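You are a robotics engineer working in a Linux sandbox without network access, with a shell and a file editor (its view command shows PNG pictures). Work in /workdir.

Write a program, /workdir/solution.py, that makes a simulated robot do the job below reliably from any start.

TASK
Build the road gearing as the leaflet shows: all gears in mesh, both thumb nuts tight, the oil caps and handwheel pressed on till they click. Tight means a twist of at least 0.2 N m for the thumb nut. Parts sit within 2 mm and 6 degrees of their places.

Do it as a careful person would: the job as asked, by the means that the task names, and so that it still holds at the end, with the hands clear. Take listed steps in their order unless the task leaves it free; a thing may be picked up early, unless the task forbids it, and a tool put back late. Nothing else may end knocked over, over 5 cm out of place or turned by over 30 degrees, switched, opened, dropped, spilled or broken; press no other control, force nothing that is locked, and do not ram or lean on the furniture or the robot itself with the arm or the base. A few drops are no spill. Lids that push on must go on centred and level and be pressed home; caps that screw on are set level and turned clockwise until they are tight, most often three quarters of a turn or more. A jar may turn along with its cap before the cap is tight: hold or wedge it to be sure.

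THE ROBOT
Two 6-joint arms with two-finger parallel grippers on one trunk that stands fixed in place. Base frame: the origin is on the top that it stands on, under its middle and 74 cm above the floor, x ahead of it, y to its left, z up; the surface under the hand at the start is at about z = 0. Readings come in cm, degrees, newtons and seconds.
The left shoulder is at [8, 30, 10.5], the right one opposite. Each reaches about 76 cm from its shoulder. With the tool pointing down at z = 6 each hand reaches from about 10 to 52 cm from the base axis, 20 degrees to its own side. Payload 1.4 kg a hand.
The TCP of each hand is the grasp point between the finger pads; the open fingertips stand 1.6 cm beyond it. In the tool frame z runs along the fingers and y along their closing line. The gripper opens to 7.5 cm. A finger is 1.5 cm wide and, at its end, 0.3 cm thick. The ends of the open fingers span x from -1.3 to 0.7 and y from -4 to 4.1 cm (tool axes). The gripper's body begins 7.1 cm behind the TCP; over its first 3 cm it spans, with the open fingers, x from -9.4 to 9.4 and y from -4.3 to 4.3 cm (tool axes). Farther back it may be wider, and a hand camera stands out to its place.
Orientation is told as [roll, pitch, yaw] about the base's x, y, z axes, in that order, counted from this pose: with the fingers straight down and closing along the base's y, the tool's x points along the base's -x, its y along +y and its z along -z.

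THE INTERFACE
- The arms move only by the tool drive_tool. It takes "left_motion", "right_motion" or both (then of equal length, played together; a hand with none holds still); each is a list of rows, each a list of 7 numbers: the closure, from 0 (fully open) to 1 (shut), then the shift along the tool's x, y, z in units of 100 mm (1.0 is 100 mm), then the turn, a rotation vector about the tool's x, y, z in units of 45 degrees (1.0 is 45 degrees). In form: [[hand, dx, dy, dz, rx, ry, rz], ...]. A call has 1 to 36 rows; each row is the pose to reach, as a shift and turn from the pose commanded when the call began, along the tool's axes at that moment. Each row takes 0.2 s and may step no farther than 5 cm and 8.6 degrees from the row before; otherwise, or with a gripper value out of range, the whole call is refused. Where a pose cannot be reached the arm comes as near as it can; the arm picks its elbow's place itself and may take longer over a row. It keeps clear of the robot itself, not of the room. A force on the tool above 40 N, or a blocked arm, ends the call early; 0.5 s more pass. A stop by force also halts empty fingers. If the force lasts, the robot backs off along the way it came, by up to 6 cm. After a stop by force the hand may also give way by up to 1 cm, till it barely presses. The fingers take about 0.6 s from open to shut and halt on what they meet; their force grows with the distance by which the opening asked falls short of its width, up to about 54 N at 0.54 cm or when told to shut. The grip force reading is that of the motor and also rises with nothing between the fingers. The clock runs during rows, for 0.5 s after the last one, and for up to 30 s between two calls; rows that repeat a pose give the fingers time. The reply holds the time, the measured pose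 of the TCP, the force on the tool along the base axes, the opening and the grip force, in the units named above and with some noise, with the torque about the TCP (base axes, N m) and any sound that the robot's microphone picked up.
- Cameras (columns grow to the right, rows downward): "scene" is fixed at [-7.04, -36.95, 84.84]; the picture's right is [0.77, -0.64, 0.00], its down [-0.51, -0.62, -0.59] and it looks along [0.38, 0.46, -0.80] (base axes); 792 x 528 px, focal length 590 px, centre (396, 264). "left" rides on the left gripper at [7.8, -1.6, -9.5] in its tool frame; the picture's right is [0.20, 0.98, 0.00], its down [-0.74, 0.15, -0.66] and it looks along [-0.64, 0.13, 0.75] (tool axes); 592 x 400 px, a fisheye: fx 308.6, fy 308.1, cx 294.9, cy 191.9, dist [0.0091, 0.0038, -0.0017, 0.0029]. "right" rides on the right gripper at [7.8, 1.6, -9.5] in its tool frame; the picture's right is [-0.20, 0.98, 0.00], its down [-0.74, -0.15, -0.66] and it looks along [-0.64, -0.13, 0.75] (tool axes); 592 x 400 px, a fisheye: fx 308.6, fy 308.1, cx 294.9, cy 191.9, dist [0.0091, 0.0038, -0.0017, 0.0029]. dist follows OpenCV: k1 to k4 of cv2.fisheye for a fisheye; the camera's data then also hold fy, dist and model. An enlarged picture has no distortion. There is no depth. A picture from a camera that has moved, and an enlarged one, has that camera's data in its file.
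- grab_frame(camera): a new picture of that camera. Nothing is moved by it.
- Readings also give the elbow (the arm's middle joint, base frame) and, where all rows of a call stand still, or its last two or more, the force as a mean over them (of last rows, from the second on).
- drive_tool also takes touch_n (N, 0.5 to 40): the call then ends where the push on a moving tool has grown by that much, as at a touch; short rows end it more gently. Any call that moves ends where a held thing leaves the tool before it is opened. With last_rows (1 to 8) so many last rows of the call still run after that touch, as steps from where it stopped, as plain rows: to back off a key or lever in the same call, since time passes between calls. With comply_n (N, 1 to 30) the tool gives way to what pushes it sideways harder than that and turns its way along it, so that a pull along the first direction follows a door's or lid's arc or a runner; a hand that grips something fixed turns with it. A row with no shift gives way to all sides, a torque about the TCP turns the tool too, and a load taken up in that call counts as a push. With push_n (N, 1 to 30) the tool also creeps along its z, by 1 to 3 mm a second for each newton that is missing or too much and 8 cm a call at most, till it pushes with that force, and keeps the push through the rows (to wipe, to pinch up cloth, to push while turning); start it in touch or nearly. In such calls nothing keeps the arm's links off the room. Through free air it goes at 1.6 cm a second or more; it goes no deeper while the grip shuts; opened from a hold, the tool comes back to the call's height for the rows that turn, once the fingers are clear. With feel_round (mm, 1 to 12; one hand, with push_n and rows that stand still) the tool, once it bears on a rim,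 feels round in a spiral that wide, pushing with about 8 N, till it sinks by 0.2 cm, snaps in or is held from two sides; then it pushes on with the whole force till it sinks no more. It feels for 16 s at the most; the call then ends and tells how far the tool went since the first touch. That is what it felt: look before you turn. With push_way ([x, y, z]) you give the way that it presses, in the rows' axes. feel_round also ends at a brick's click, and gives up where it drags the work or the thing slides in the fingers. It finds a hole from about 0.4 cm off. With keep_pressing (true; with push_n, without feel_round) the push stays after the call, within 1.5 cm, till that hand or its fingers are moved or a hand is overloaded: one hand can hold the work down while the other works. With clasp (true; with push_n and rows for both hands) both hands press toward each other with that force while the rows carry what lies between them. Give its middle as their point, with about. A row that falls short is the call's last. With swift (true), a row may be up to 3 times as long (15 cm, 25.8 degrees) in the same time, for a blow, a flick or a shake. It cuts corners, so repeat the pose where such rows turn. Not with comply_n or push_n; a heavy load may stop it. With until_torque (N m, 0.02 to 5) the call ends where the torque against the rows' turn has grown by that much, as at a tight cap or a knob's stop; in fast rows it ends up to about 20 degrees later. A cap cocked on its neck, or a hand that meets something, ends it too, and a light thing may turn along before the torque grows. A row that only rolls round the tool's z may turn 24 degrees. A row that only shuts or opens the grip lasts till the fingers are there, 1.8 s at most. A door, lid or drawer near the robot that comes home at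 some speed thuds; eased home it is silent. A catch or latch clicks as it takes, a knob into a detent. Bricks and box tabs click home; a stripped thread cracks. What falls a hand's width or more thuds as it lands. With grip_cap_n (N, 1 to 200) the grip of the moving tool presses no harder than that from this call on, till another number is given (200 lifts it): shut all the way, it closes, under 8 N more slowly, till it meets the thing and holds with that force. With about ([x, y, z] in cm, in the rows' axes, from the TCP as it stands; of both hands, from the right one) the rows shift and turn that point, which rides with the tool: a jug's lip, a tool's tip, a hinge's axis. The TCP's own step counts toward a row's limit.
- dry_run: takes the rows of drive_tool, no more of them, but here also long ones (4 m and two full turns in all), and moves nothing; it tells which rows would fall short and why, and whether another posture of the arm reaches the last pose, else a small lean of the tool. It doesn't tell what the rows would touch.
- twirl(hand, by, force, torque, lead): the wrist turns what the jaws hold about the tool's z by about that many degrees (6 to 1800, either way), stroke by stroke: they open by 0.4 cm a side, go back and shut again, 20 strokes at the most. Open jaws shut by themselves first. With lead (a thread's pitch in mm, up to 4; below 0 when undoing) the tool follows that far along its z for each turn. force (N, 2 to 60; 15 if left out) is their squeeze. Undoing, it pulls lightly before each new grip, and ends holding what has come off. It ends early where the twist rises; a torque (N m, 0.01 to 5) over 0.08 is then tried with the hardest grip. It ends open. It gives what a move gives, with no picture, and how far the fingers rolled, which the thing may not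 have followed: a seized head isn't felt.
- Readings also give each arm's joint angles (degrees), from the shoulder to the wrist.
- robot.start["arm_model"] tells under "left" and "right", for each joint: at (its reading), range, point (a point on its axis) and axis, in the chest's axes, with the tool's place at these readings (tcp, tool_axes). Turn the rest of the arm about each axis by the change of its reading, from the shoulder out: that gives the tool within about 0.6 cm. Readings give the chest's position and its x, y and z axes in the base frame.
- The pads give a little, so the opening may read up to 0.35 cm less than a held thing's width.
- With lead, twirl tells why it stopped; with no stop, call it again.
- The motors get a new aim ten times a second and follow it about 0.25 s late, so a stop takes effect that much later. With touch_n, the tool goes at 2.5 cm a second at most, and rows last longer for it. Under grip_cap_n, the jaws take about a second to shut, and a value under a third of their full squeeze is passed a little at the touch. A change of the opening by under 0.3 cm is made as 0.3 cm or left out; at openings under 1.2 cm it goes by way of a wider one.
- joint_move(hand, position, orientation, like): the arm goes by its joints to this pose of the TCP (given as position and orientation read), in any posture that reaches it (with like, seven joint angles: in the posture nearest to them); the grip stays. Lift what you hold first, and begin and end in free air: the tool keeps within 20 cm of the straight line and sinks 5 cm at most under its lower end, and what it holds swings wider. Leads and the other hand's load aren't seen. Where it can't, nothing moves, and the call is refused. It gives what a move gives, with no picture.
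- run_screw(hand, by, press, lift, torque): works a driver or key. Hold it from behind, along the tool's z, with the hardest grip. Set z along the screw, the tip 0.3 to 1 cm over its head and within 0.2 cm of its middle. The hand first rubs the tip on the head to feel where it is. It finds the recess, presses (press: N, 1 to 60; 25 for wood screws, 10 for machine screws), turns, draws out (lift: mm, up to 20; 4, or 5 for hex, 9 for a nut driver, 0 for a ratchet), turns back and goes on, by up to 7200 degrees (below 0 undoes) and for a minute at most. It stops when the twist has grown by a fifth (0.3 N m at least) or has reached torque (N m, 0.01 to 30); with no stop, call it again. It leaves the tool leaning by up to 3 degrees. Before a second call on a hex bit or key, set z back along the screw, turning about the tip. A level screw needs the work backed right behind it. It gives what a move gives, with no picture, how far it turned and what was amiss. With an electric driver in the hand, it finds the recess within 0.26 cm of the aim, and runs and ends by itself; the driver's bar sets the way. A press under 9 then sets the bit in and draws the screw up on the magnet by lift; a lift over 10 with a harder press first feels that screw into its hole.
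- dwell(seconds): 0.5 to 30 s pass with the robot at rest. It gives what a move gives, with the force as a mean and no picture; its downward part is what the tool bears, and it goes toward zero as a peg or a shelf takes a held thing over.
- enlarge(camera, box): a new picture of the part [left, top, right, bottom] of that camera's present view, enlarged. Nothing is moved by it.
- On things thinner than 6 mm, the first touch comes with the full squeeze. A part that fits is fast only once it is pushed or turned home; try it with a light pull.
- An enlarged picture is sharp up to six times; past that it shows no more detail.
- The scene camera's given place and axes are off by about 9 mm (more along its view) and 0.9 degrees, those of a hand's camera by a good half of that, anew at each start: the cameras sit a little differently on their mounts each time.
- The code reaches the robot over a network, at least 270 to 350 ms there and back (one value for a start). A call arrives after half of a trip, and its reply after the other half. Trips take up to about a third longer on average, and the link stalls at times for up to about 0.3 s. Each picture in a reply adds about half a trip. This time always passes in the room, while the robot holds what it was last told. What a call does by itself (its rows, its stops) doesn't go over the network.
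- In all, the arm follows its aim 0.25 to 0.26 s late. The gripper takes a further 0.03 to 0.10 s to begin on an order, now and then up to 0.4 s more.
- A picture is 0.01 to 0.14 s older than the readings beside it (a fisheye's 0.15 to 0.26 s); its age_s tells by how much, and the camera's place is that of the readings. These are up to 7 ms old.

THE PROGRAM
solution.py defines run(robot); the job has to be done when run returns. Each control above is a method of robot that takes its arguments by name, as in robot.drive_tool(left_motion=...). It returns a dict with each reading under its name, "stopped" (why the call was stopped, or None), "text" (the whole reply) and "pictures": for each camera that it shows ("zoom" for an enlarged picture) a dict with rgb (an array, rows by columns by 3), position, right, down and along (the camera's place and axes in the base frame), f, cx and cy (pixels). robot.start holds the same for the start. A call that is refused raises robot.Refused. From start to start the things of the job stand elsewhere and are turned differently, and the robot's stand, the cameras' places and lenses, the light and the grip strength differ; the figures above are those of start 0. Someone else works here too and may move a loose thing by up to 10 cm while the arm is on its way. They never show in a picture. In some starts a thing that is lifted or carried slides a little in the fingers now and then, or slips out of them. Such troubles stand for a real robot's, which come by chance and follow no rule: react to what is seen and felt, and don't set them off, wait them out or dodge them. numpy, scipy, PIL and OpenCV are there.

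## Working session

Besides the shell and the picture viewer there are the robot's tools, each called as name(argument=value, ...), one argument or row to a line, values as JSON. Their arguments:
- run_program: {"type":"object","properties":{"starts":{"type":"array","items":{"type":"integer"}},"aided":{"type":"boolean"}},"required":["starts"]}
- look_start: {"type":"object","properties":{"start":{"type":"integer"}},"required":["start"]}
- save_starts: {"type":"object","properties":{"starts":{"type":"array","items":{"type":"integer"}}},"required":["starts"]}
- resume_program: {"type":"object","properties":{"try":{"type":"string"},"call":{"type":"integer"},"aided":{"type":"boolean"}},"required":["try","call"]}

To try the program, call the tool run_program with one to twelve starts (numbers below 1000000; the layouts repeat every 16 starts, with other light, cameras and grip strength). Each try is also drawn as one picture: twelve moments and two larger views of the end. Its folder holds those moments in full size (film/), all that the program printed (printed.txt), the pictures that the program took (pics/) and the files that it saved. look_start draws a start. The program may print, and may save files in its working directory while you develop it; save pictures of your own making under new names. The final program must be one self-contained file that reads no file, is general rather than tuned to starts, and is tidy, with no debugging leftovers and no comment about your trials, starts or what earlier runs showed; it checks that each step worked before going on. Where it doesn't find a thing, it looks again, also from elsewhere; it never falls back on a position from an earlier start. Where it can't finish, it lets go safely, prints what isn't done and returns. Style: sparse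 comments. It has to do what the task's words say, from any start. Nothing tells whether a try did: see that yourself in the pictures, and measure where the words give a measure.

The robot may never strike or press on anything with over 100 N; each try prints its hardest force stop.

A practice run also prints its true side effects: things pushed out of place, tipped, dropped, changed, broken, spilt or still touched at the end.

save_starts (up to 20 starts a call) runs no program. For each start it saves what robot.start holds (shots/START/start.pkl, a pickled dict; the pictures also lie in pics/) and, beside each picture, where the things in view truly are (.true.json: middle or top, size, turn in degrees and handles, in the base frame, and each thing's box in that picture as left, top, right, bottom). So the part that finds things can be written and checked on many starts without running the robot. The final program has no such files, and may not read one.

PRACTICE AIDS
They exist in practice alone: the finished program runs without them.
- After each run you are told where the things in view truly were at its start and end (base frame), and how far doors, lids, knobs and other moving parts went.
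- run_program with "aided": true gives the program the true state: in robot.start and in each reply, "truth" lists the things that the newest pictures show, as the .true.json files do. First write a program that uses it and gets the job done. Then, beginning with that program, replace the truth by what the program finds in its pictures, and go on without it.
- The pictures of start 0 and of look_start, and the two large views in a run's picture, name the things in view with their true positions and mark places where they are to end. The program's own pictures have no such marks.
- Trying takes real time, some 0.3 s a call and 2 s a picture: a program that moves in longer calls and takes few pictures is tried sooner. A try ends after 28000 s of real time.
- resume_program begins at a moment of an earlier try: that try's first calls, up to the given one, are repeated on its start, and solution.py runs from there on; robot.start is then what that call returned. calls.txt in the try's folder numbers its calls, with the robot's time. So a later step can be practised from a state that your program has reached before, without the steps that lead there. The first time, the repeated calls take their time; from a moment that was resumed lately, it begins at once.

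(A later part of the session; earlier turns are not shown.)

```bash
cd /workdir && cat src/70_job.py
```

```text
# ---------------------------------------------------------------- the job

THREAD_START, THREAD_LEAD, TIGHT = 9.3, 0.125, 0.3
FINGERTIP = np.array([0.03, 0.0, TIP])


def leaflet_seats():
    """The seats in the leaflet's order."""
    return ([Seat(PINION, BUSH_Y[0], 2.06, 3.6)] + [Seat(AXLE, y, 2.0, 3.6) for y in BUSH_Y[1:]]
            + [Seat(SHORT, BUSH_Y[2], 3.6, 8.5), Seat(TALL, BUSH_Y[3], 3.6, 8.5)]
            + [Seat(kind, y, z, 8.5) for kind, y, z in zip((DOUBLE, DOUBLE, FINAL), BUSH_Y[1:], (3.6, 4.6, 5.6))]
            + [Seat(PILLAR, y, 2.6, STUD_TOP) for y in STUD_Y] + [Seat(BRIDGE, 0.0, 7.8, 10.15)]
            + [Seat(NUT, y, THREAD_START, STUD_TOP) for y in STUD_Y]
            + [Seat(WHEEL, BUSH_Y[0], 9.3, 10.2)] + [Seat(CAP, y, 8.73, 9.28) for y in BUSH_Y[1:]])


def about_seat(seat, G, turn, z):
    """Tool poses for the grasp G on a seat's part, turned and at the height z."""
    return pose(spin(EZ, turn), np.multiply.outer(z, EZ) + seat.y * EY) @ G


class Job(Hands):
    """Builds the gearing seat by seat."""

    def __init__(self, robot):
        super().__init__(robot)
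        self.seats, self.tooth = leaflet_seats(), 0.0

    def loose(self, kind):
        return [p for p in self.parts if p.kind is kind and not p.seat]

    def laden(self):
        return next((arm for arm in self.arms if arm.load), None)

    def complete(self, seat):
        troubles = 0
        for _ in range(40):
            try:
                if self.laden():
                    self.put_away(self.laden())
                elif seat.part is None:
                    self.advance(seat)
                elif seat.kind is NUT:
                    self.screw(seat)
                elif seat.kind in (WHEEL, CAP):
                    self.press(seat)
                else:
                    seat.done = True
            except (Trouble, ValueError, self.robot.Refused) as why:
                log('TROUBLE', why, '' if isinstance(why, Trouble) else traceback.format_exc())
                troubles += 3 if seat.kind in self.missing() and 'found' in str(why) else 1
                self.recover(seat)
                if troubles >= 12:
                    raise Trouble(str(why)) from why
            if seat.done:
                for arm in self.arms:
                    arm.shunned, arm.caution = [], CAUTION
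                return
        raise Trouble(f'the {seat.kind.name} could not be brought to its place')

    def advance(self, seat):
        """Makes one move toward filling a seat."""
        kind, parts, lost, self.lost = seat.kind, self.loose(seat.kind), self.lost, None
        unsure = [p for p in parts if (lies(kind, p.T) or p.tumbled) and not p.sure]
        if not parts and kind not in self.missing():
            self.tell_apart(kind)
        elif not parts or lost in self.missing():
            self.search(lost if parts else kind)
            if kind in self.missing() and not self.loose(kind):
                raise Trouble(f'the {kind.name} is not to be found')
            for part in self.loose(kind):
                if np.allclose(part.T, seat.T):
                    self.confirm(self.active(), seat, part)
        elif unsure:
            self.inspect(unsure[0])
        else:
            plan = self.plan(parts, seat)
            if plan is None:
                self.forget(parts[0])
                raise Trouble(f'there is no way to take the {kind.name}')
            log('MOUNT' if plan.seat else 'RELAY', plan.part.kind.name, seat.y, plan.arm.name, 'cost', plan.cost, 'from', plan.part.centre, 'to', plan.goal if plan.goal is None else plan.goal[:3, 3], 'slant', np.arccos(-np.array([S[2, 2] for S in (plan.pick, plan.place) if S is not None]).clip(-1, 1)) / DEG, 't', self.robot.t)
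            if not self.fetch(plan):
                return
            if plan.seat:
                self.insert(plan)
            elif plan.goal is not None:
                self.set_down(plan.arm, plan.goal, plan.place)

    def tell_apart(self, kind):
        """Looks which of its too many look-alikes is a part of this kind."""
        doubles = self.loose(RIVAL[kind])
        for double in doubles:
            double.sure = False
            self.inspect(double)
            if self.loose(kind):
                return
        self.forget(doubles[-1])
        self.last_seen[kind] = self.last_seen[RIVAL[kind]]
        raise Trouble(f'the {kind.name} cannot be told from the {RIVAL[kind].name}')

    def insert(self, plan):
        """Puts the load into its seat."""
        arm, part, seat, like = plan.arm, plan.part, plan.seat, plan.place
        kind, up = seat.kind, seat.entry - seat.z
        points = [[0, y, 0] for y in STUD_Y] if kind is BRIDGE else [[0, 0, 0]]
        mate = (12 * (-np.pi / 2 - self.tooth) - np.pi) / 28 + np.pi / 2 if kind in (DOUBLE, FINAL) else None
        if kind is NUT:
            G = inv(seat.T) @ like
            start, end = self.stroke(arm, seat, G, (0.0, up + 1.5))
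            like = about_seat(seat, G, start, seat.z)
        self.go(arm, arm.inverse(shifted(like, (up + 1.5) * EZ)))
        arm.clicked = False
        for attempt in range(10 if slanted(like) else 5):
            self.sight(arm)
            made_out = self.study_hold(arm)
            T = self.aimed(arm, seat.T, like, mate)
            if not made_out or arm.hold[2, 2] > 0.5 or not room(arm, arm.inverse(T)[None], self.solid(), arm.gap)[0] > -0.35:
                raise Trouble(f'the {kind.name} has shifted too far in the fingers')
            if attempt > 1 and (slanted(like) or kind is BRIDGE):
                T = shifted(T, (0.12 if kind is BRIDGE else 0.06) * attempt ** 0.5 * ring(2.4 * attempt))
            if self.line_up(arm, shifted(T, (up + 0.35) * EZ), apply(arm.hold, points)):
                if self.start_thread(arm, seat, T, start - end, attempt) if kind is NUT else self.engage(arm, seat, T, attempt):
                    break
            arm.move(shifted(T, max(up + 0.9, (arm.T - T)[2, 3] + 0.5) * EZ), pace=1.0, learn=0)
        else:
            raise Trouble(f'the {kind.name} does not go on')
        self.let_go(arm, seat.T @ pose(spin(EZ, heading((arm.T @ arm.hold)[:3, 0]))), up + 1.5)
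        self.confirm(arm, seat, part)
        seat.done = arm.clicked and kind in (WHEEL, CAP)

    def engage(self, arm, seat, T, attempt):
        """Lowers the load into its seat, wiggling it where it catches. True if it got there."""
        up = seat.entry - seat.z
        within = min(0.67 * up, 0.42)
        if slanted(T):
            off = self.peck(arm, shifted(T, up * EZ))
            if off[2] > -min(0.3 * up, 0.45) or norm(off[:2]) > 0.3 - 0.3 * off[2]:
                return False
            T = shifted(T, off * [1, 1, 0])
        left = self.lower(arm, T, within)
        for k in range(4 if seat.kind is BRIDGE else 2):
            if within < left < up + 0.6:
                self.wiggle(arm, shifted(T, (left - 0.35) * EZ), 0.25 + 0.05 * attempt + 0.1 * k)
                left = self.lower(arm, T, within)
        if seat.kind is BRIDGE and -0.1 < left <= within:
            self.wiggle(arm, shifted(T, -0.3 * EZ), 0.1)
        if left <= within and up < 2:
            # The hand may also have sunk because the part gave way in the fingers.
            self.study_hold(arm)
            off = (arm.T @ arm.hold - seat.T)[:3, 3]
            return norm(off[:2]) < 0.5 and off[2] < within + 0.35
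        return left <= within

    def peck(self, arm, T):
        """Pushes the load plumb down at T, where a slanted hand would else slide off. Gives how far from there it ends."""
        arm.sink(shifted(T, -0.2 * EZ), 0.25, learn=0)
        log('  touch', ((arm.T - T) @ arm.hold)[:3, 3], arm.get('contact_force'))
        arm.lean(arm.read_joints(arm.command), arm.hold[:3, 3], np.minimum(np.arange(1, 9) * 0.45, 2.7))
        log('  peck', ((arm.T - T) @ arm.hold)[:3, 3], arm.get('contact_force'))
        return ((arm.T - T) @ arm.hold)[:3, 3]

    def confirm(self, arm, seat, part):
        """Looks whether a part sits in its seat. One that doesn't counts as loose again."""
        kind, seat.part, part.seat = seat.kind, None, None
        for again in (False, True):
            if again:
                arm = self.stand_over(part.centre, 24 if kind is BRIDGE else 16, shun=[(arm.T @ arm.mount())[:3, 3]])
            self.open_wide(arm)
            self.sight(arm)
            view = self.close_view(arm, kind, part.T, 1.5)
            blocked = self.blocker(view, part)
            fit = locate(view, kind, part.T, [0.2, 0.2, 1.0 if again else 0.6, 0, 0, 0], [0.08, 0.08, 0.5, 0.04, 0.04, 0.003], blocked)
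            off, tilt = fit.T[:3, 3] - seat.T[:3, 3], angle_between(fit.T[:3, 2], EZ)
            note('placed', view, kind, fit)
            log('  placed', off, 'tilt', tilt / DEG, fit.score)
            if fit.score > kind.likely and norm(off[:2]) < 0.35 and (-0.9 if kind is NUT else -0.4) < off[2] < 0.35 and tilt * max(kind.extent, 4) < 0.45:
                break
        else:
            if fit.score <= kind.likely and kind.extent < 2:
                fit = locate(view, kind, part.T, [0.6, 0.6, 0.8, 0.45, 0.45, 0], [0.4, 0.4, 0.6, 0.3, 0.3, 0.003], blocked, effort=5000)
                note('cocked', view, kind, fit)
            part.T, part.sure, part.tumbled = fit.T, False, part.tumbled or kind is BRIDGE
            if fit.score <= kind.likely:
                self.forget(part)
            raise Trouble(f'the {kind.name} is not in its place')
        seat.part, part.seat, part.tumbled = part, seat, False
        part.T = seat.T if kind is BRIDGE else seat.T @ pose(spin(EZ, heading(fit.T[:3, 0])), (kind is NUT) * off[2] * EZ)
        if kind in (PINION, DOUBLE):
            self.tooth = heading(fit.T[:3, 0]) + (tooth_phase(view, fit.T, kind, kind.wheels[1], blocked)[0] if kind is DOUBLE else 0)
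        return arm, fit.T

    def stroke(self, arm, seat, G, lifts):
        """The turns between which an arm can go farthest round a nut with the grasp G, clockwise."""
        turns = around(72)
        poses = about_seat(seat, G, turns, np.full(72, seat.z - 0.7 * (seat.part is not None)))
        free = reach_costs(arm, poses, self.solid(seat.part), np.full(72, 3.7), lifts) < np.inf
        steady = np.abs(np.diff(arm.inverse(poses), axis=0, append=arm.inverse(poses[:1]))).max(1) < 20 * DEG
        runs = [np.cumprod(np.roll(free & np.roll(free, -1) & steady, -k)).sum() for k in range(72)]
        if not max(runs):
            raise Trouble(f'the {arm.name} hand cannot turn the {seat.kind.name}')
        return turns[np.argmax(runs)] + min(max(runs), 48) * turns[1], turns[np.argmax(runs)]

    def start_thread(self, arm, seat, T, by, attempt):
        """Sets the nut on its stud and turns it. True if the thread then holds against a light pull."""
        G = inv(seat.T) @ T
        self.lower(arm, T, 0.0, (5,))
        if attempt:
            self.wiggle(arm, shifted(arm.T, -0.3 * EZ), 0.15 + 0.05 * attempt)
        z = (arm.T @ arm.hold)[2, 3]
        arm.trace(about_seat(seat, G, np.linspace(0, -by, 100), np.full(100, min(z, seat.z + 0.1) - 0.3)), pace=2, learn=0, rest=2)
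        before = arm.T
        arm.move(shifted(before, 0.8 * EZ), pace=0.4, learn=0, rest=2)
        risen = (arm.T - before)[2, 3]
        log('  thread', z, (before @ arm.hold)[:3, 3] - seat.T[:3, 3], 'risen', risen, arm.get('contact_force'))
        if risen < 0.3:
            arm.move(before, pace=0.4, learn=0)
        else:
            arm.trace(about_seat(seat, G, np.linspace(-by, 0, 100), np.full(100, seat.entry + 0.8)), pace=2)
        return risen < 0.3

    def screw(self, seat):
        """Runs a nut down its stud stroke by stroke, and tightens it."""
        part, grasps, options = seat.part, grasps_of(NUT), []
        for arm, k in itertools.product(self.arms, np.flatnonzero((np.abs(grasps.pitch) <= 24) & (grasps.cost == 0))):
            with contextlib.suppress(Trouble):
                start, end = self.stroke(arm, seat, grasps.G[k], (0.0, 0.7, 3.5))
                options.append((start - end - abs(grasps.pitch[k]) * 2 * DEG, arm, grasps.G[k], start, end))
        if not options:
            raise Trouble('no hand can turn the thumb nut')
        _, arm, G, start, end = max(options, key=lambda o: o[0])
        log('SCREW', arm.name, (start - end) / DEG, 'slant', np.arccos(min(-G[2, 2], 1)) / DEG, 't', self.robot.t)
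        arm.opening = 3.7
        self.go(arm, arm.inverse(about_seat(seat, G, (start + end) / 2, part.T[2, 3] + 2.8)))
        self.sight(arm)
        z, middle, tight = part.T[2, 3], (start + end) / 2, False

        def swing(to, pace=2, sunk=0.0, **options):
            """Turns the tool about the stud. Gives why it stopped, if it did, and the turn that it has then."""
            def turn():
                return middle + wrap(heading((arm.T @ inv(G))[:3, 0]) - middle)
            return arm.trace(about_seat(seat, G, np.linspace(turn(), to, 100), np.full(100, z - sunk)), pace, **options), turn()
        arm.move(about_seat(seat, G, middle, z), pace=1.0, touch_n=8)
        for _ in range(int(12 * 2 * np.pi / (start - end))):
            swing(start)
            arm.grip(0, 30)
            if abs(arm.gap - NUT.width(1)) > 0.4:
                break
            stopped, turn = swing(end, sunk=0.15, learn=0, until_torque=0.15, rest=2)
            z = max(z - THREAD_LEAD * (start - turn) / (2 * np.pi), 8.6)
            log('  stroke', (start - turn) / DEG, z, (arm.T @ inv(G))[:3, 3] - [0, seat.y, 0], 'F', arm.get('contact_force'), 'M', arm.get('moment'))
            arm.grip(3.7)
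            if stopped:
                swing(middle + 15 * DEG)
                tight = self.tighten(arm, about_seat(seat, G, middle + 15 * DEG, z), seat)
            if tight:
                break
        arm.grip(3.7)
        arm.lift(3.0)
        part.T = pose(p=[0, seat.y, z])
        self.confirm(arm, seat, part)
        seat.done = tight and part.T[2, 3] < 8.85

    def tighten(self, arm, T, seat):
        """Twists a nut with the hardest grip from the tool pose T on. True if it takes the torque of a tight one."""
        def swing(a, b, **options):
            arm.trace(turned(T, seat.y * EY, EZ, -np.linspace(a, b, 30) * DEG), 0.3, learn=0, **options)
        arm.grip(0, 200)
        peak = 0.0
        for turn in range(4, 36, 4):
            swing(turn - 4, turn, rest=3)
            peak = max(peak, arm.get('moment')[2])
            log('  tighten', arm.get('moment'), arm.get('finger_force'))
            if peak > TIGHT + 0.07:
                break
        swing(turn, turn - 2)
        arm.grip(3.7)
        return peak > TIGHT

    def press(self, seat):
        """Pushes a part home with the fingertips, harder and harder till it clicks."""
        part, options = seat.part, []
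        A = grid(around(24), np.arange(-12, 13, 6) * DEG, np.array([-8, 0, 8]) * DEG)
        R = spin(EZ, A[:, 0]) @ spin(EY, A[:, 1]) @ spin(EX, A[:, 2]) @ DOWN
        poses = pose(R, apply(seat.T, seat.kind.height * EZ) - R @ FINGERTIP)
        for arm in self.arms:
            cost = reach_costs(arm, poses, self.solid(part), np.full(len(R), 0.5), (0.0, 2.5))
            for k in np.flatnonzero(cost < np.inf):
                q = arm.inverse(poses[k])
                strain = arm.strain(q, FINGERTIP, -30 * EZ)
                if arm.slack(q + strain) > 3 * DEG:
                    options.append((cost[k] + (norm(strain) + norm(A[k, 1:]) ** 2 / (8 * DEG)) / (8 * DEG), arm, poses[k]))
        if not options:
            raise Trouble(f'no hand can press on the {seat.kind.name}')
        cost, arm, T = min(options, key=lambda o: o[0])
        log('PRESS', seat.kind.name, arm.name, cost, 't', self.robot.t)
        arm.opening = 3.0
        self.go(arm, arm.inverse(shifted(T, 2.5 * EZ)))
        self.sight(arm)
        arm.grip(0.5, 60)
        arm.approach(shifted(T, 0.5 * EZ), FINGERTIP, 0.08)
        arm.sink(shifted(T, -0.2 * EZ), 0.3, learn=0, rest=2)
        q, arm.clicked = arm.read_joints(arm.command), False
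        for force in range(4, 37, 4):
            stopped = arm.lean(q, FINGERTIP, [force - 3, force - 2, force - 1, force, force, force])
            off = apply(arm.T, FINGERTIP) - apply(T, FINGERTIP)
            log('  lean', force, off, arm.get('contact_force'), arm.clicked)
            if stopped or arm.clicked or norm(off[:2]) > 0.5:
                break
        if not stopped:
            arm.lean(q, FINGERTIP, np.linspace(force, 0, 8))
        arm.move(shifted(T, 2.5 * EZ), learn=0)
        seat.presses += force == 36
        self.confirm(arm, seat, part)
        seat.done = arm.clicked or seat.presses == 2

    def recover(self, seat):
        """Gets the hands free and clear after a step that went wrong."""
        for arm in self.arms:
            with contextlib.suppress(Trouble, ValueError, self.robot.Refused):
                part, arm.load = arm.load, None
                if part:
                    arm.grip(0)
                    part.T = arm.T @ arm.hold
                if part and arm.gap > arm.held_gap - 0.5:
                    arm.load = part
                elif arm.opening == 0:
                    arm.grip(arm.gap + 1.2)
                self.rise(arm)
                if arm.load:
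                    continue
                if part and part.kind is seat.kind and norm(part.T[:2, 3] - seat.T[:2, 3]) < 1:
                    part.T = seat.T
                    self.confirm(arm, seat, part)
                elif part:
                    self.forget(part)

    def build(self):
        try:
            if self.cells is None:
                self.survey()
            for seat in self.seats:
                if not seat.done:
                    self.complete(seat)
        except (Trouble, ValueError, self.robot.Refused) as why:
            log('FAILED', traceback.format_exc())
            print(f'Stopped, as {why}. Not done:', ', '.join(seat.kind.name for seat in self.seats if not seat.done))
        for arm in self.arms * 3:
            with contextlib.suppress(Trouble, ValueError, self.robot.Refused):
                if arm.load:
                    self.put_away(arm)
                self.park(arm)


def run(robot):
    Job(robot).build()
```

```bash
cd /workdir && cat exp/z2.py show; sed -n 1,420p src/60_hands.py
```

```text
import sys
from dev import *
L=load('/workdir/runs/'+sys.argv[1]); ims=[]; z=float(sys.argv[3]) if len(sys.argv)>3 else 1.6
for i in map(int,sys.argv[2].split()):
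    d=L[i]; v=view_of(d); k=z*592/v.w
    im=cv2.resize(np.clip(v.img,0,255).astype(np.uint8),None,fx=k,fy=k,interpolation=cv2.INTER_CUBIC)
    if d['fit'] is not None and d['kind']:
        T=d['fit']
        for u in v.project(apply(T,outline_of(KINDS_BY_NAME[d['kind']],v)(T).X)): cv2.circle(im,tuple(int(x*8) for x in (u+.5)*k-.5),8,(255,255,0),-1,cv2.LINE_AA,3)
    ims.append(im)
h=max(i.shape[0] for i in ims); ims=[np.pad(i,((0,h-i.shape[0]),(0,0),(0,0))) for i in ims]
n=int(sys.argv[4]) if len(sys.argv)>4 else 2; ims+=[0*ims[0]]*(-len(ims)%n)
cv2.imwrite('v/a.png',np.vstack([np.hstack(ims[k:k+n]) for k in range(0,len(ims),n)])[...,::-1])
#!/bin/bash
# ./show RUNDIR "1 2 3" [cols] [size]
cd /workdir; ./py -c "
from dev import *
show('/workdir/runs/$1',[int(x) for x in '$2'.split()],'a',${3:-4},${4:-440})"
# ---------------------------------------------------------------- moving about and looking

class Lookout(Bench):
    """Moves the arms clear of all things, and looks with their cameras."""

    def other(self, arm):
        return self.arms[arm is self.arms[0]]

    def stance(self, arm, swing=48, bends=(-12, 78, 62)):
        return np.array([np.sign(arm.root[1, 3]) * swing, *bends, 0, 0]) * DEG

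    def park(self, arm):
        if np.abs(arm.q - self.stance(arm)).max() > 3 * DEG:
            self.go(arm, self.stance(arm), make_way=False)

    def go(self, arm, q, margin=1.3, make_way=True):
        other = self.other(arm)
        if make_way:
            self.park(other)
        stops = find_route(arm, q, self.solid() + arm_solid(other).widened(1.2), margin)
        arm.shunned.append(q)
        if stops is None:
            raise Trouble(f'there is no clear way for the {arm.name} arm')
        arm.travel(stops, 3.0 if arm.load else 4.0)
        arm.shunned.pop()

    @contextlib.contextmanager
    def arms_aside(self, rank=0, points=None):
        """Swings the parked arms to where they hide least of the table, or these points, from the scene camera; or to a stance of that rank."""
        view = View(self.robot.start['pictures']['scene'])
        uv = view.project(grid(np.arange(2, 58, 2), np.arange(-46, 48, 2), [1]) if points is None else apply(inv(self.arms[0].station), points))
        for arm in self.arms:
            stances = [self.stance(arm, swing, bends) for bends in ((-12, 78, 62), (12, 52, 65)) for swing in (48, 22, 70, 90, 115)]
            hidden = [view.sample(uv, view.cover(arm_solid(arm, q).at(inv(arm.station))))[view.inside(uv)].mean() for q in stances]
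            arm.travel([stances[np.argsort(hidden + 0.003 * np.arange(len(stances)))[rank]]])
        try:
            yield
        finally:
            for arm in self.arms:
                arm.travel([self.stance(arm)])

    def survey(self):
        """Gets to know the bench and the arms."""
        for arm in self.arms:
            arm.travel([arm.inverse(tool_pose(arm.T[:3, 3] + [-8, 0, 3], 0, -5 * DEG)), self.stance(arm)])
        for rank in (0, 2, 4, 6, 8, 1, 3):
            with self.arms_aside(rank):
                if self.find_station():
                    found = self.find_leaflet(90)
                    self.explore(self.scene_view(), self.scene_view)
                    break
        else:
            raise Trouble('the bed is not to be seen')
        for rank, least in enumerate((90, 75, 60, 15)):
            if not found:
                with self.arms_aside(rank, apply(self.glimpses[-1][1], grid([0], np.arange(-26, 27), [1]))):
                    found = self.find_leaflet(least)
        self.set_fence(PINION.height)
        for arm in self.arms:
            self.calibrate(arm)
        self.mind_each_other()
        for _ in range(3):
            if self.block is None:
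                self.search(AXLE)
        spots = []
        for again in (False, True):
            if self.missing():
                self.look_round(again)
                spots += self.patches(['yellow', 'bright', 'grey', 'red'])
        self.set_fence(PINION.height)
        doubtful = self.surplus()
        self.parts = [p for p in self.parts if p not in doubtful]
        for target in itertools.takewhile(lambda _: self.missing(), itertools.chain([p.centre for p in doubtful], self.blind_spots())):
            self.explore_at(target)
        self.oddities = [P for P in spots if self.things().distance(P) > 1.5]
        self.set_fence()

    def mind_each_other(self):
        for arm, other in (self.arms, self.arms[::-1]):
            arm.beside = arm_solid(other, self.stance(other)).widened(1.5)

    def set_fence(self, height=0.0):
        """Keeps the arms over the area that the job's own things take up, and above that height."""
        station = self.arms[0].station
        P = apply(inv(station), [np.zeros(3), *(p.centre for p in self.parts)])
        far, left, right = max(P[:, 0].max() + 10, 66), max(P[:, 1].max() + 10, 55), min(P[:, 1].min() - 10, -55)
        walls = [slab([far + 20, 0, 40], [20, 150, 40]), slab([40, left + 20, 11], [60, 20, 11]), slab([40, right - 20, 11], [60, 20, 11])]
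        self.fence = Solid(walls + ([slab([40, 0, 0], [40, 60, height])] if height else [])).at(station)

    def calibrate(self, arm):
        """Looks at the bed from several postures to learn where the hand truly is."""
        s = scatter(4000)
        poses = tool_pose(s[:, :3] * [10.5, 22, 3.2] + [-2.5, 0, 16.7], s[:, 3] * np.pi, s[:, 4] * 35 * DEG)
        uv = arm.first.pixels(apply(inv(poses @ arm.mount()), grid([-4, 4], [-14, 0, 14], [PLATE[2]])))
        Q = arm.inverse(poses[(arm.first.inside(uv, 15) & (uv[..., 1] < 0.58 * arm.first.h)).sum(1) >= 5])
        Q = Q[arm.slack(Q) > 3 * DEG]
        Q = Q[(room(arm, Q, self.solid(), FULL_GAP) > 2.5) & (self_room(arm, Q, FULL_GAP) > 3)]
        tried, views = [], []
        while len(arm.sightings) < 7 and len(tried) < min(14, len(Q)):
            novelty = np.min([norm(Q - q) for q in tried], 0) if tried else -norm(Q - np.median(Q, 0))
            tried.append(Q[novelty.argmax()])
            with contextlib.suppress(Trouble):
                self.go(arm, tried[-1], 3.0)
                views.append(arm.picture())
                arm.localise(views[-1])
                note('calibrate', views[-1])
        if len(arm.sightings) < 3:
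            raise Trouble(f'the {arm.name} hand could not make out the bed')
        arm.sight_fingers(views)
        arm.calibrate()
        log('calibrated', arm.name, len(tried), arm.mount_seen is not None, arm.error[:6] / DEG, arm.error[6:9], arm.error[12:])

    def stand_over(self, target, distance, shun=()):
        """Brings a hand's camera to look down on the target; with shun, aslant and from elsewhere than these places."""
        A = grid(around(24), np.arange(-45, 46, 15) * DEG, np.arange(-30, 31, 15) * DEG, [1, 1.35])
        R, options = spin(EZ, A[:, 0]) @ spin(EY, A[:, 1]) @ spin(EX, A[:, 2]) @ DOWN, []
        for arm in self.arms:
            poses = pose(R, target) @ pose(p=-apply(arm.mount(), distance * A[:, 3:] * unit([0, -0.3, 1])))
            eye, Q = apply(poses, arm.mount()[:3, 3]), arm.inverse(poses)
            cost = reach_costs(arm, poses, self.solid().widened(1.0), np.full(len(R), FULL_GAP), (0.0, -1.0)) + 2 * A[:, 3]
            cost += 8 * (1 - unit(eye - target)[:, 2]) + 0.4 * np.abs(Q - arm.q).max(1) + 0.5 * (arm is not self.active())
            for place in shun:
                cost += 5 * (norm(eye - place) < 0.5 * distance) + 4 * (unit(eye - target)[:, 2] > 0.96) / len(shun)
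            options += [(cost[k], arm, Q[k]) for k in np.argsort(cost)[:4] if cost[k] < np.inf]
        for _, arm, q in sorted(options, key=lambda o: o[0]):
            with contextlib.suppress(Trouble):
                arm.opening = FULL_GAP
                self.go(arm, q)
                return arm
        raise Trouble('no hand can look there')

    def active(self):
        return max(self.arms, key=lambda arm: np.abs(arm.q - self.stance(arm)).max())

    def explore_at(self, target):
        """Explores the table round the target with a hand's camera."""
        def masked(view):
            if view is not None:
                limbs = Solid(arm_solid(arm).slabs[:2])
                view.hidden = view.cover(limbs + arm_solid(self.other(arm)) + sum(map(stand_solid, self.arms), Solid([])), 4)
                return arm.shade(view)
        with contextlib.suppress(Trouble):
            arm = self.stand_over(target, 25)
            view = masked(arm.picture())
            note('explore', view)
            self.explore(view, lambda X, margin: masked(arm.zoom(X.mean(0), norm(X - X.mean(0)).max() + margin)))

    def unseen(self):
        """The cells where the table has still not been seen bare."""
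        known = self.furniture + self.things() + sum(map(stand_solid, self.arms), Solid([]))
        return swell(~self.bare & (known.distance(self.cells + 0.2 * EZ, 1.0) > 0.3), -2) & self.in_range(self.cells)

    def blind_spots(self, near=None):
        """One by one, the unseen places that may hide most."""
        P = self.cells
        weight = np.exp(-(norm(P) / 35) ** 2 if near is None else -norm(P - near) / 12)
        for _ in range(14):
            unseen = self.unseen() * weight
            hope = cv2.GaussianBlur(np.float32(np.sqrt(cv2.GaussianBlur(unseen, (0, 0), 6))), (0, 0), 8) * (unseen > 0)
            if hope.max() <= 0:
                return
            target = P.reshape(-1, 3)[hope.argmax()]
            weight = weight * np.where(norm(P - target) < 6, 0.02, 1)
            log('sweep', target, [kind.name for kind in self.missing()])
            yield target

    def look_round(self, again=False):
        """Explores the whole table anew with the scene camera; or again, for what the arms hid."""
        for arm in self.arms:
            self.park(arm)
        if not again:
            self.bare = None
        with self.arms_aside(0, self.cells[self.unseen() & (norm(self.cells) < 45)][::7] + EZ if again else None):
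            self.explore(self.scene_view(), self.scene_view)

    def patches(self, colours):
        """The places where the last chart shows these colours."""
        return [self.landing(self.charted.view.T[:3, 3], (X.min(0) + X.max(0)) / 2) for X in self.charted.blobs(colours)]

    def search(self, kind):
        """Looks for a kind of part that is not where it was thought to be, first round that place."""
        near, budget = self.last_seen.get(kind), 10
        for target in itertools.chain([] if near is None else [near], [None], self.blind_spots(near)):
            known, self.charted = list(self.parts), None
            if target is None:
                self.look_round()
            else:
                self.explore_at(target)
            doubtful = [p for p in self.parts if p not in known or p in self.surplus()]
            for spot in itertools.islice(self.suspects(kind, doubtful, near), min(budget, 6 if target is None else 2)):
                budget -= 1
                if self.examine(kind, spot, [p for p in doubtful if norm(p.centre - spot) < 4]):
                    return
            if kind not in self.missing():
                return

    def suspects(self, kind, doubtful, near):
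        """One by one, the places not yet examined where a part may lie that was last seen near, or never."""
        if self.block is None or self.charted is None:
            return
        spots = self.patches(kind.colours + ['bright'] * (kind not in (WHEEL, BRIDGE)))
        if near is None or kind is BRIDGE:
            spots.sort(key=lambda P: norm(P) + 30 * (self.furniture.distance(P) < 1))
        else:
            spots += [self.landing(P + 30 * EZ, P) for P in [near, *grid([0], [-10, 0, 10], [0])][:1 if self.charted.view.arm else 4]]
            spots.sort(key=lambda P: norm((P - near)[:2]) + 30 * any(norm(P - old) < 2 for old in self.oddities))
        alike = sorted((p for p in doubtful if set(p.kind.colours) & set(kind.colours)), key=lambda p: (p.kind is not kind, 0 if near is None else norm(p.centre - near)))
        for spot in [p.centre for p in alike] + spots:
            if all(norm(spot - P) > 3.5 for P in self.combed.setdefault(kind, [])):
                self.combed[kind].append(spot)
                yield spot

    def examine(self, kind, target, guesses):
        """Looks for a part round the target from three sides. If it is there, however it lies, it replaces the guesses."""
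        views = []
        for _ in range(3):
            with contextlib.suppress(Trouble):
                arm = self.stand_over(target, min(16 + kind.extent, 26), [view.T[:3, 3] for view in views])
                self.sight(arm)
                views.append(arm.shade(self.close_view(arm, kind, pose(p=target - kind.middle), 5)))
        known, self.parts = self.parts, [p for p in self.parts if p not in guesses]
        hunt = Hunt(self, views, kind, target, 5, self.homes.get(kind, ()))
        found = hunt.findings([p.T for p in guesses if p.kind is kind]) if views else []
        merit, T = found[0] if found else (0, np.eye(4))
        [note('hunt', view, kind, Fit(T, None, 0, 0, merit)) for view in views]
        rivals = [(Hunt(self, views, p.kind, target, 5), p.T) for p in guesses if found and p.kind is RIVAL.get(kind)]
        if merit < max([0.85 if self.was_refuted(kind, T) else 0.66] + [other.fitted(*other.polished(S))[0] for other, S in rivals]):
            log('EXAMINE', kind.name, target, 'nothing', merit)
            self.parts = known
            return False
        T, level = hunt.settled(T)
        log('EXAMINE', kind.name, target, 'found', merit, apply(T, kind.middle), 'tilt', np.arccos(T[2, 2].clip(-1, 1)) / DEG, level)
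        self.parts += [p for p in guesses if p.kind is not kind and kind.solid.at(T).distance(p.centre) > 0.7]
        self.parts.append(Part(kind, T, sure=True, tumbled=not level))
        self.combed[kind] = []
        return True

    def sight(self, arm):
        """Corrects the arm's pose by the bed, and by the bridge too once that is mounted."""
        view = arm.shade(arm.picture())
        bridge, hand = next((p for p in self.parts if p.kind is BRIDGE and p.seat), None), view.hidden
        if bridge:
            view.hidden = hand | view.cover(self.things(), 2)
        doubt = arm.localise(view) + np.diag([0.04] * 3 + [0.002] * 3) ** 2
        if bridge:
            view.hidden = hand
            fit = refine(view, bridge.T, view.T, doubt, outline_of(BRIDGE, view, self.blocker(view, bridge)), [4, 3, 2, 1.5], noise=0.7)
            log('  bridge', fit.count, fit.support)
            if fit.count > 30 and fit.support > 0.4:
                arm.seen_at(view, bridge.T @ inv(fit.T) @ view.T)
        log('  sight', arm.fix[:3, 3], rotvec(arm.fix[:3, :3]) / DEG)
        note('sight', view)

    def close_view(self, arm, kind, T, margin):
        view = arm.picture() if kind is BRIDGE else arm.zoom(apply(T, kind.middle), kind.extent + margin)
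        if view is None:
            raise Trouble(f'the {kind.name} is out of view')
        return view

    def recheck(self, arm, part, unsure=False):
        """Measures a loose part from close by; one that isn't there is forgotten."""
        view = self.close_view(arm, part.kind, part.T, 2.5)
        kinds = [part.kind] + [RIVAL[k] for k in [part.kind] if k in RIVAL and not part.sure]
        blocked = self.blocker(view, part)
        fits = [self.fit_loose(view, kind, part.T, (1.0, 0.35), blocked, unsure) for kind in kinds]
        best = int(np.argmax([fit.score - 0.03 * k for k, fit in enumerate(fits)]))
        kind, fit = kinds[best], fits[best]
        if kind is not BRIDGE and (part.tumbled or fit.score < 0.45):
            aslant = self.fit_tumbled(view, kind, part.T, blocked)
            log('  aslant', aslant.score, angle_between(aslant.T[:3, 2], part.T[:3, 2]) / DEG)
            if aslant.score > (fit.score - 0.05 if part.tumbled else max(fit.score + 0.12, 0.45)):
                fit, part.tumbled = aslant, True
        T = fit.T
        note('look', view, kind, fit)
        log('  look', [fit.score for fit in fits], apply(T, kind.middle) - part.centre)
        if fit.score < (0.3 if self.was_refuted(kind, T) else kind.likely):
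            self.refuted.append(Part(part.kind, part.T))
            self.forget(part)
            raise Trouble(f'the {kind.name} is not where it was')
        if not is_long(kind, T) and not part.tumbled:
            # The part rests at a known height, so it is the hand that is too high or low.
            slip = (part.T - T)[2, 3] * EZ
            T = shifted(T, slip)
            arm.seen_at(view, shifted(view.T, slip))
        part.kind, part.T, part.sure = kind, T, part.sure or not part.tumbled
        return view

    def forget(self, part):
        self.parts.remove(part)
        self.last_seen[part.kind], self.lost = part.centre * [1, 1, 0], part.kind

    def inspect(self, part):
        """Looks at a loose part from above, where it shows how it lies."""
        if part.tumbled:
            if not self.examine(part.kind, part.centre, [part]):
                self.forget(part)
            return
        arm = self.stand_over(part.centre, 24 if part.kind is BRIDGE else 16)
        view = self.recheck(arm, part, True)
        if part.kind.extent > 3:
            part.T = touch_down(part.kind, part.T, view.T[:3, 3] - part.centre, self.ground(part))


# ---------------------------------------------------------------- taking and putting

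@dataclass
class Way:
    """How an arm can hold a part at pose T: for each grasp a cost and the tool's pose."""
    arm: Arm
    T: np.ndarray
    cost: np.ndarray
    poses: np.ndarray
    spare: float


@dataclass
class Plan:
    """One grasp that takes a part from the pose start to goal: a seat's, a spare place on the table, or None for the other hand."""
    arm: Arm
    part: Part
    start: np.ndarray
    goal: np.ndarray
    width: float
    pick: np.ndarray
    place: np.ndarray
    cost: float
    hold: np.ndarray
    opening: float
    seat: Seat = None


def slanted(T):
    return T[2, 2] > -np.cos(32 * DEG)


def hover_lift(kind, T, poses, least):
    return np.maximum(apply(T, kind.skin)[:, 2].max() + 1.4 - apply(poses, TIP * EZ)[..., 2], least)


def equivalents(kind, T):
    """The same pose with the upper end on top (either, if it lies) and x in the plumb plane through the axis."""
    if kind is BRIDGE:
        return [T]
    ends = [T, T @ pose(spin(EX, np.pi), kind.height * EZ)][:1 + kind.two_ended]
    if not lies(kind, T):
        return [max(ends, key=lambda S: S[2, 2])]
    across = [unit(np.cross(EZ, S[:3, 2])) for S in ends]
    return [pose(np.stack([np.cross(y, S[:3, 2]), y, S[:3, 2]], 1), S[:3, 3]) for S, y in zip(ends, across)]


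def carried_over(kind, before, after, T):
    """A tool pose moved along with a part."""
    if kind is BRIDGE:
        return after @ inv(before) @ T
    a, b = before[:3, 2], after[:3, 2]
    return pose(aligning(a, b * np.sign(a @ b)), apply(after, kind.middle)) @ pose(p=-apply(before, kind.middle)) @ T


def way_to_hold(arm, kind, T, solid, least_lift, spare, wanted=True):
    grasps = grasps_of(kind)
    poses = T @ (np.eye(4)[None] if kind is BRIDGE else SPINS)[None] @ grasps.G[:, None]
    usable = (np.abs(poses[..., 2, 1]) < (0.55 if kind is BRIDGE else 0.16)) & (poses[..., 2, 2] < 0.1) & np.reshape(wanted, (-1, 1))
    P, costs = poses[usable], np.full(usable.shape, np.inf)
    lift = hover_lift(kind, T, P, least_lift)
    gaps = np.broadcast_to(np.minimum(grasps.width[:, None] + spare, FULL_GAP), usable.shape)[usable]
    slant = np.minimum((np.arccos(-P[:, 2, 2].clip(-1, 1)) / (35 * DEG)) ** 2, 2.5)
    costs[usable] = reach_costs(arm, P, solid, gaps, (0.0, lift, lift / 2)) + slant + 4 * np.abs(P[:, 2, 1]) * (kind is not BRIDGE)
    return Way(arm, T, costs.min(1), poses[np.arange(len(poses)), costs.argmin(1)], spare)


def odd_grasps(kind, T, spare):
    """Tool poses strewn widely over a part at T. With each: how the shut fingers hold it, the width, the opening and a cost."""
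    strewn = bar_grasps if kind is BRIDGE else rim_grasps if on_its_back(kind, T) else round_grasps
    poses, holds, widths, leeway, costs = strewn(kind, T)
    openings = np.minimum(np.round((widths + spare + leeway) * 5) / 5, FULL_GAP)
    for opening in np.unique(openings):
        some, hand = np.flatnonzero(openings == opening), balls(opening)
        costs[some[(kind.solid.at(T).distance(apply(poses[some], hand[:, :3]), 4.0) - hand[:, 3]).min(1) < 0.03]] = np.inf
    return (a[costs < np.inf] for a in (poses, holds, widths, openings, costs))


def round_grasps(kind, T):
    s, level = scatter(12000), abs(T[2, 2]) < 0.15
    grips = [max(kind.drums)[1] + 0.2] if upside_down(kind, T) and not kind.wheels else kind.grips
    point = apply(T, np.resize(grips, len(s))[:, None] * EZ)
    widths = np.resize([kind.width(z) for z in grips], len(s))
    yaw, askew, endwise = s[:, 0] * np.pi, 0 * widths, (s[:, 5] > 0.5) & level & (kind.height < FULL_GAP - 0.9)
    if lies(kind, T):
        askew = s[:, 6] * 32 * DEG * (kind is CAP) * ~endwise
        yaw = heading(T[:3, 2]) + np.pi * (s[:, 0] > 0) + askew + np.pi / 2 * endwise
        point[endwise], widths[endwise] = apply(T, kind.middle), kind.height
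    roll, pitch = s[:, 1] * np.where(lies(kind, T) & ~endwise, 20, 7 if kind.extent < 2 else 3) * DEG, (50 * s[:, 2] - 8) * DEG
    R = spin(EZ, yaw) @ spin(EX, roll) @ spin(EY, pitch) @ DOWN
    poses = pose(R, point) @ pose(p=-PAD - np.stack([0.3 * s[:, 3] * ~(endwise & (kind is CAP)), 0 * yaw, 0.2 + 0.2 * s[:, 4]], 1))
    holds = inv(poses) @ pose(spin(EZ, askew), point) @ pose(p=-point) @ T
    costs = (pitch / (35 * DEG)) ** 2 + 4 * np.abs(roll) + 2 * np.abs(askew) + endwise + np.abs(s[:, 3]) * 0.5 + 0.7 * s[:, 4]
    costs += 12 * np.abs(holds[:, 1, 2]) * ~endwise
    if kind is CAP and upside_down(kind, T):
        costs += 25 * np.arccos(-holds[:, 2, 2].clip(-1, 1)) + 20 * np.abs(roll)
    return poses, holds, widths, 1.1 * np.abs(askew), costs


def rim_grasps(kind, T):
    """Grasps on a gear's large wheel by its faces. The shutting fingers tip the gear their way."""
    s = scatter(20000)
    point, spins = np.array([3.25, 0, 0.45]), pose(spin(EZ, s[:, 0] * np.pi))
    R = spin(EY, np.pi / 2) @ spin(EZ, np.where(s[:, 1] > 0, 1, -1) * np.pi / 2) @ DOWN
    G, askew = pose(R, point) @ pose(p=-PAD - 0.2 * s[:, 2:3] * EZ), s[:, 3] * 30 * DEG
    poses = T @ spins @ turned(G, point, EY, askew)
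    costs = (np.arccos(-poses[:, 2, 2].clip(-1, 1)) / (35 * DEG)) ** 2 + 8 * np.abs(askew) + s[:, 2]
    return (a[poses[:, 2, 2] < -0.3] for a in (poses, inv(spins @ G), 0.9 + 0 * askew, 0.2 + 1.5 * np.abs(askew), costs))


def bar_grasps(kind, T):
    """Grasps on the bridge from all four sides: by its edges, or by its faces where no boss is in the way."""
    s = scatter(20000)
    side, y = np.floor(2 * s[:, 0] + 2), 0.5 + 8 * s[:, 1] ** 3
    by_faces, point = side % 2 == 1, y[:, None] * EY + 0.4 * EZ
    R = spin(EY, side * np.pi / 2) @ spin(EZ, np.where(s[:, 5] > 0, 1, -1) * np.pi / 2) @ spin(EY, s[:, 2] * 25 * DEG) @ DOWN
    G = pose(R, point) @ pose(p=-PAD - (0.25 + 0.25 * by_faces + 0.3 * s[:, 4])[:, None] * EZ)
```

```bash
cd /workdir && ./py exp/z2.py 043_start249 "190 194 195 196 205 206" 1 3
```

```text
(no output)
```

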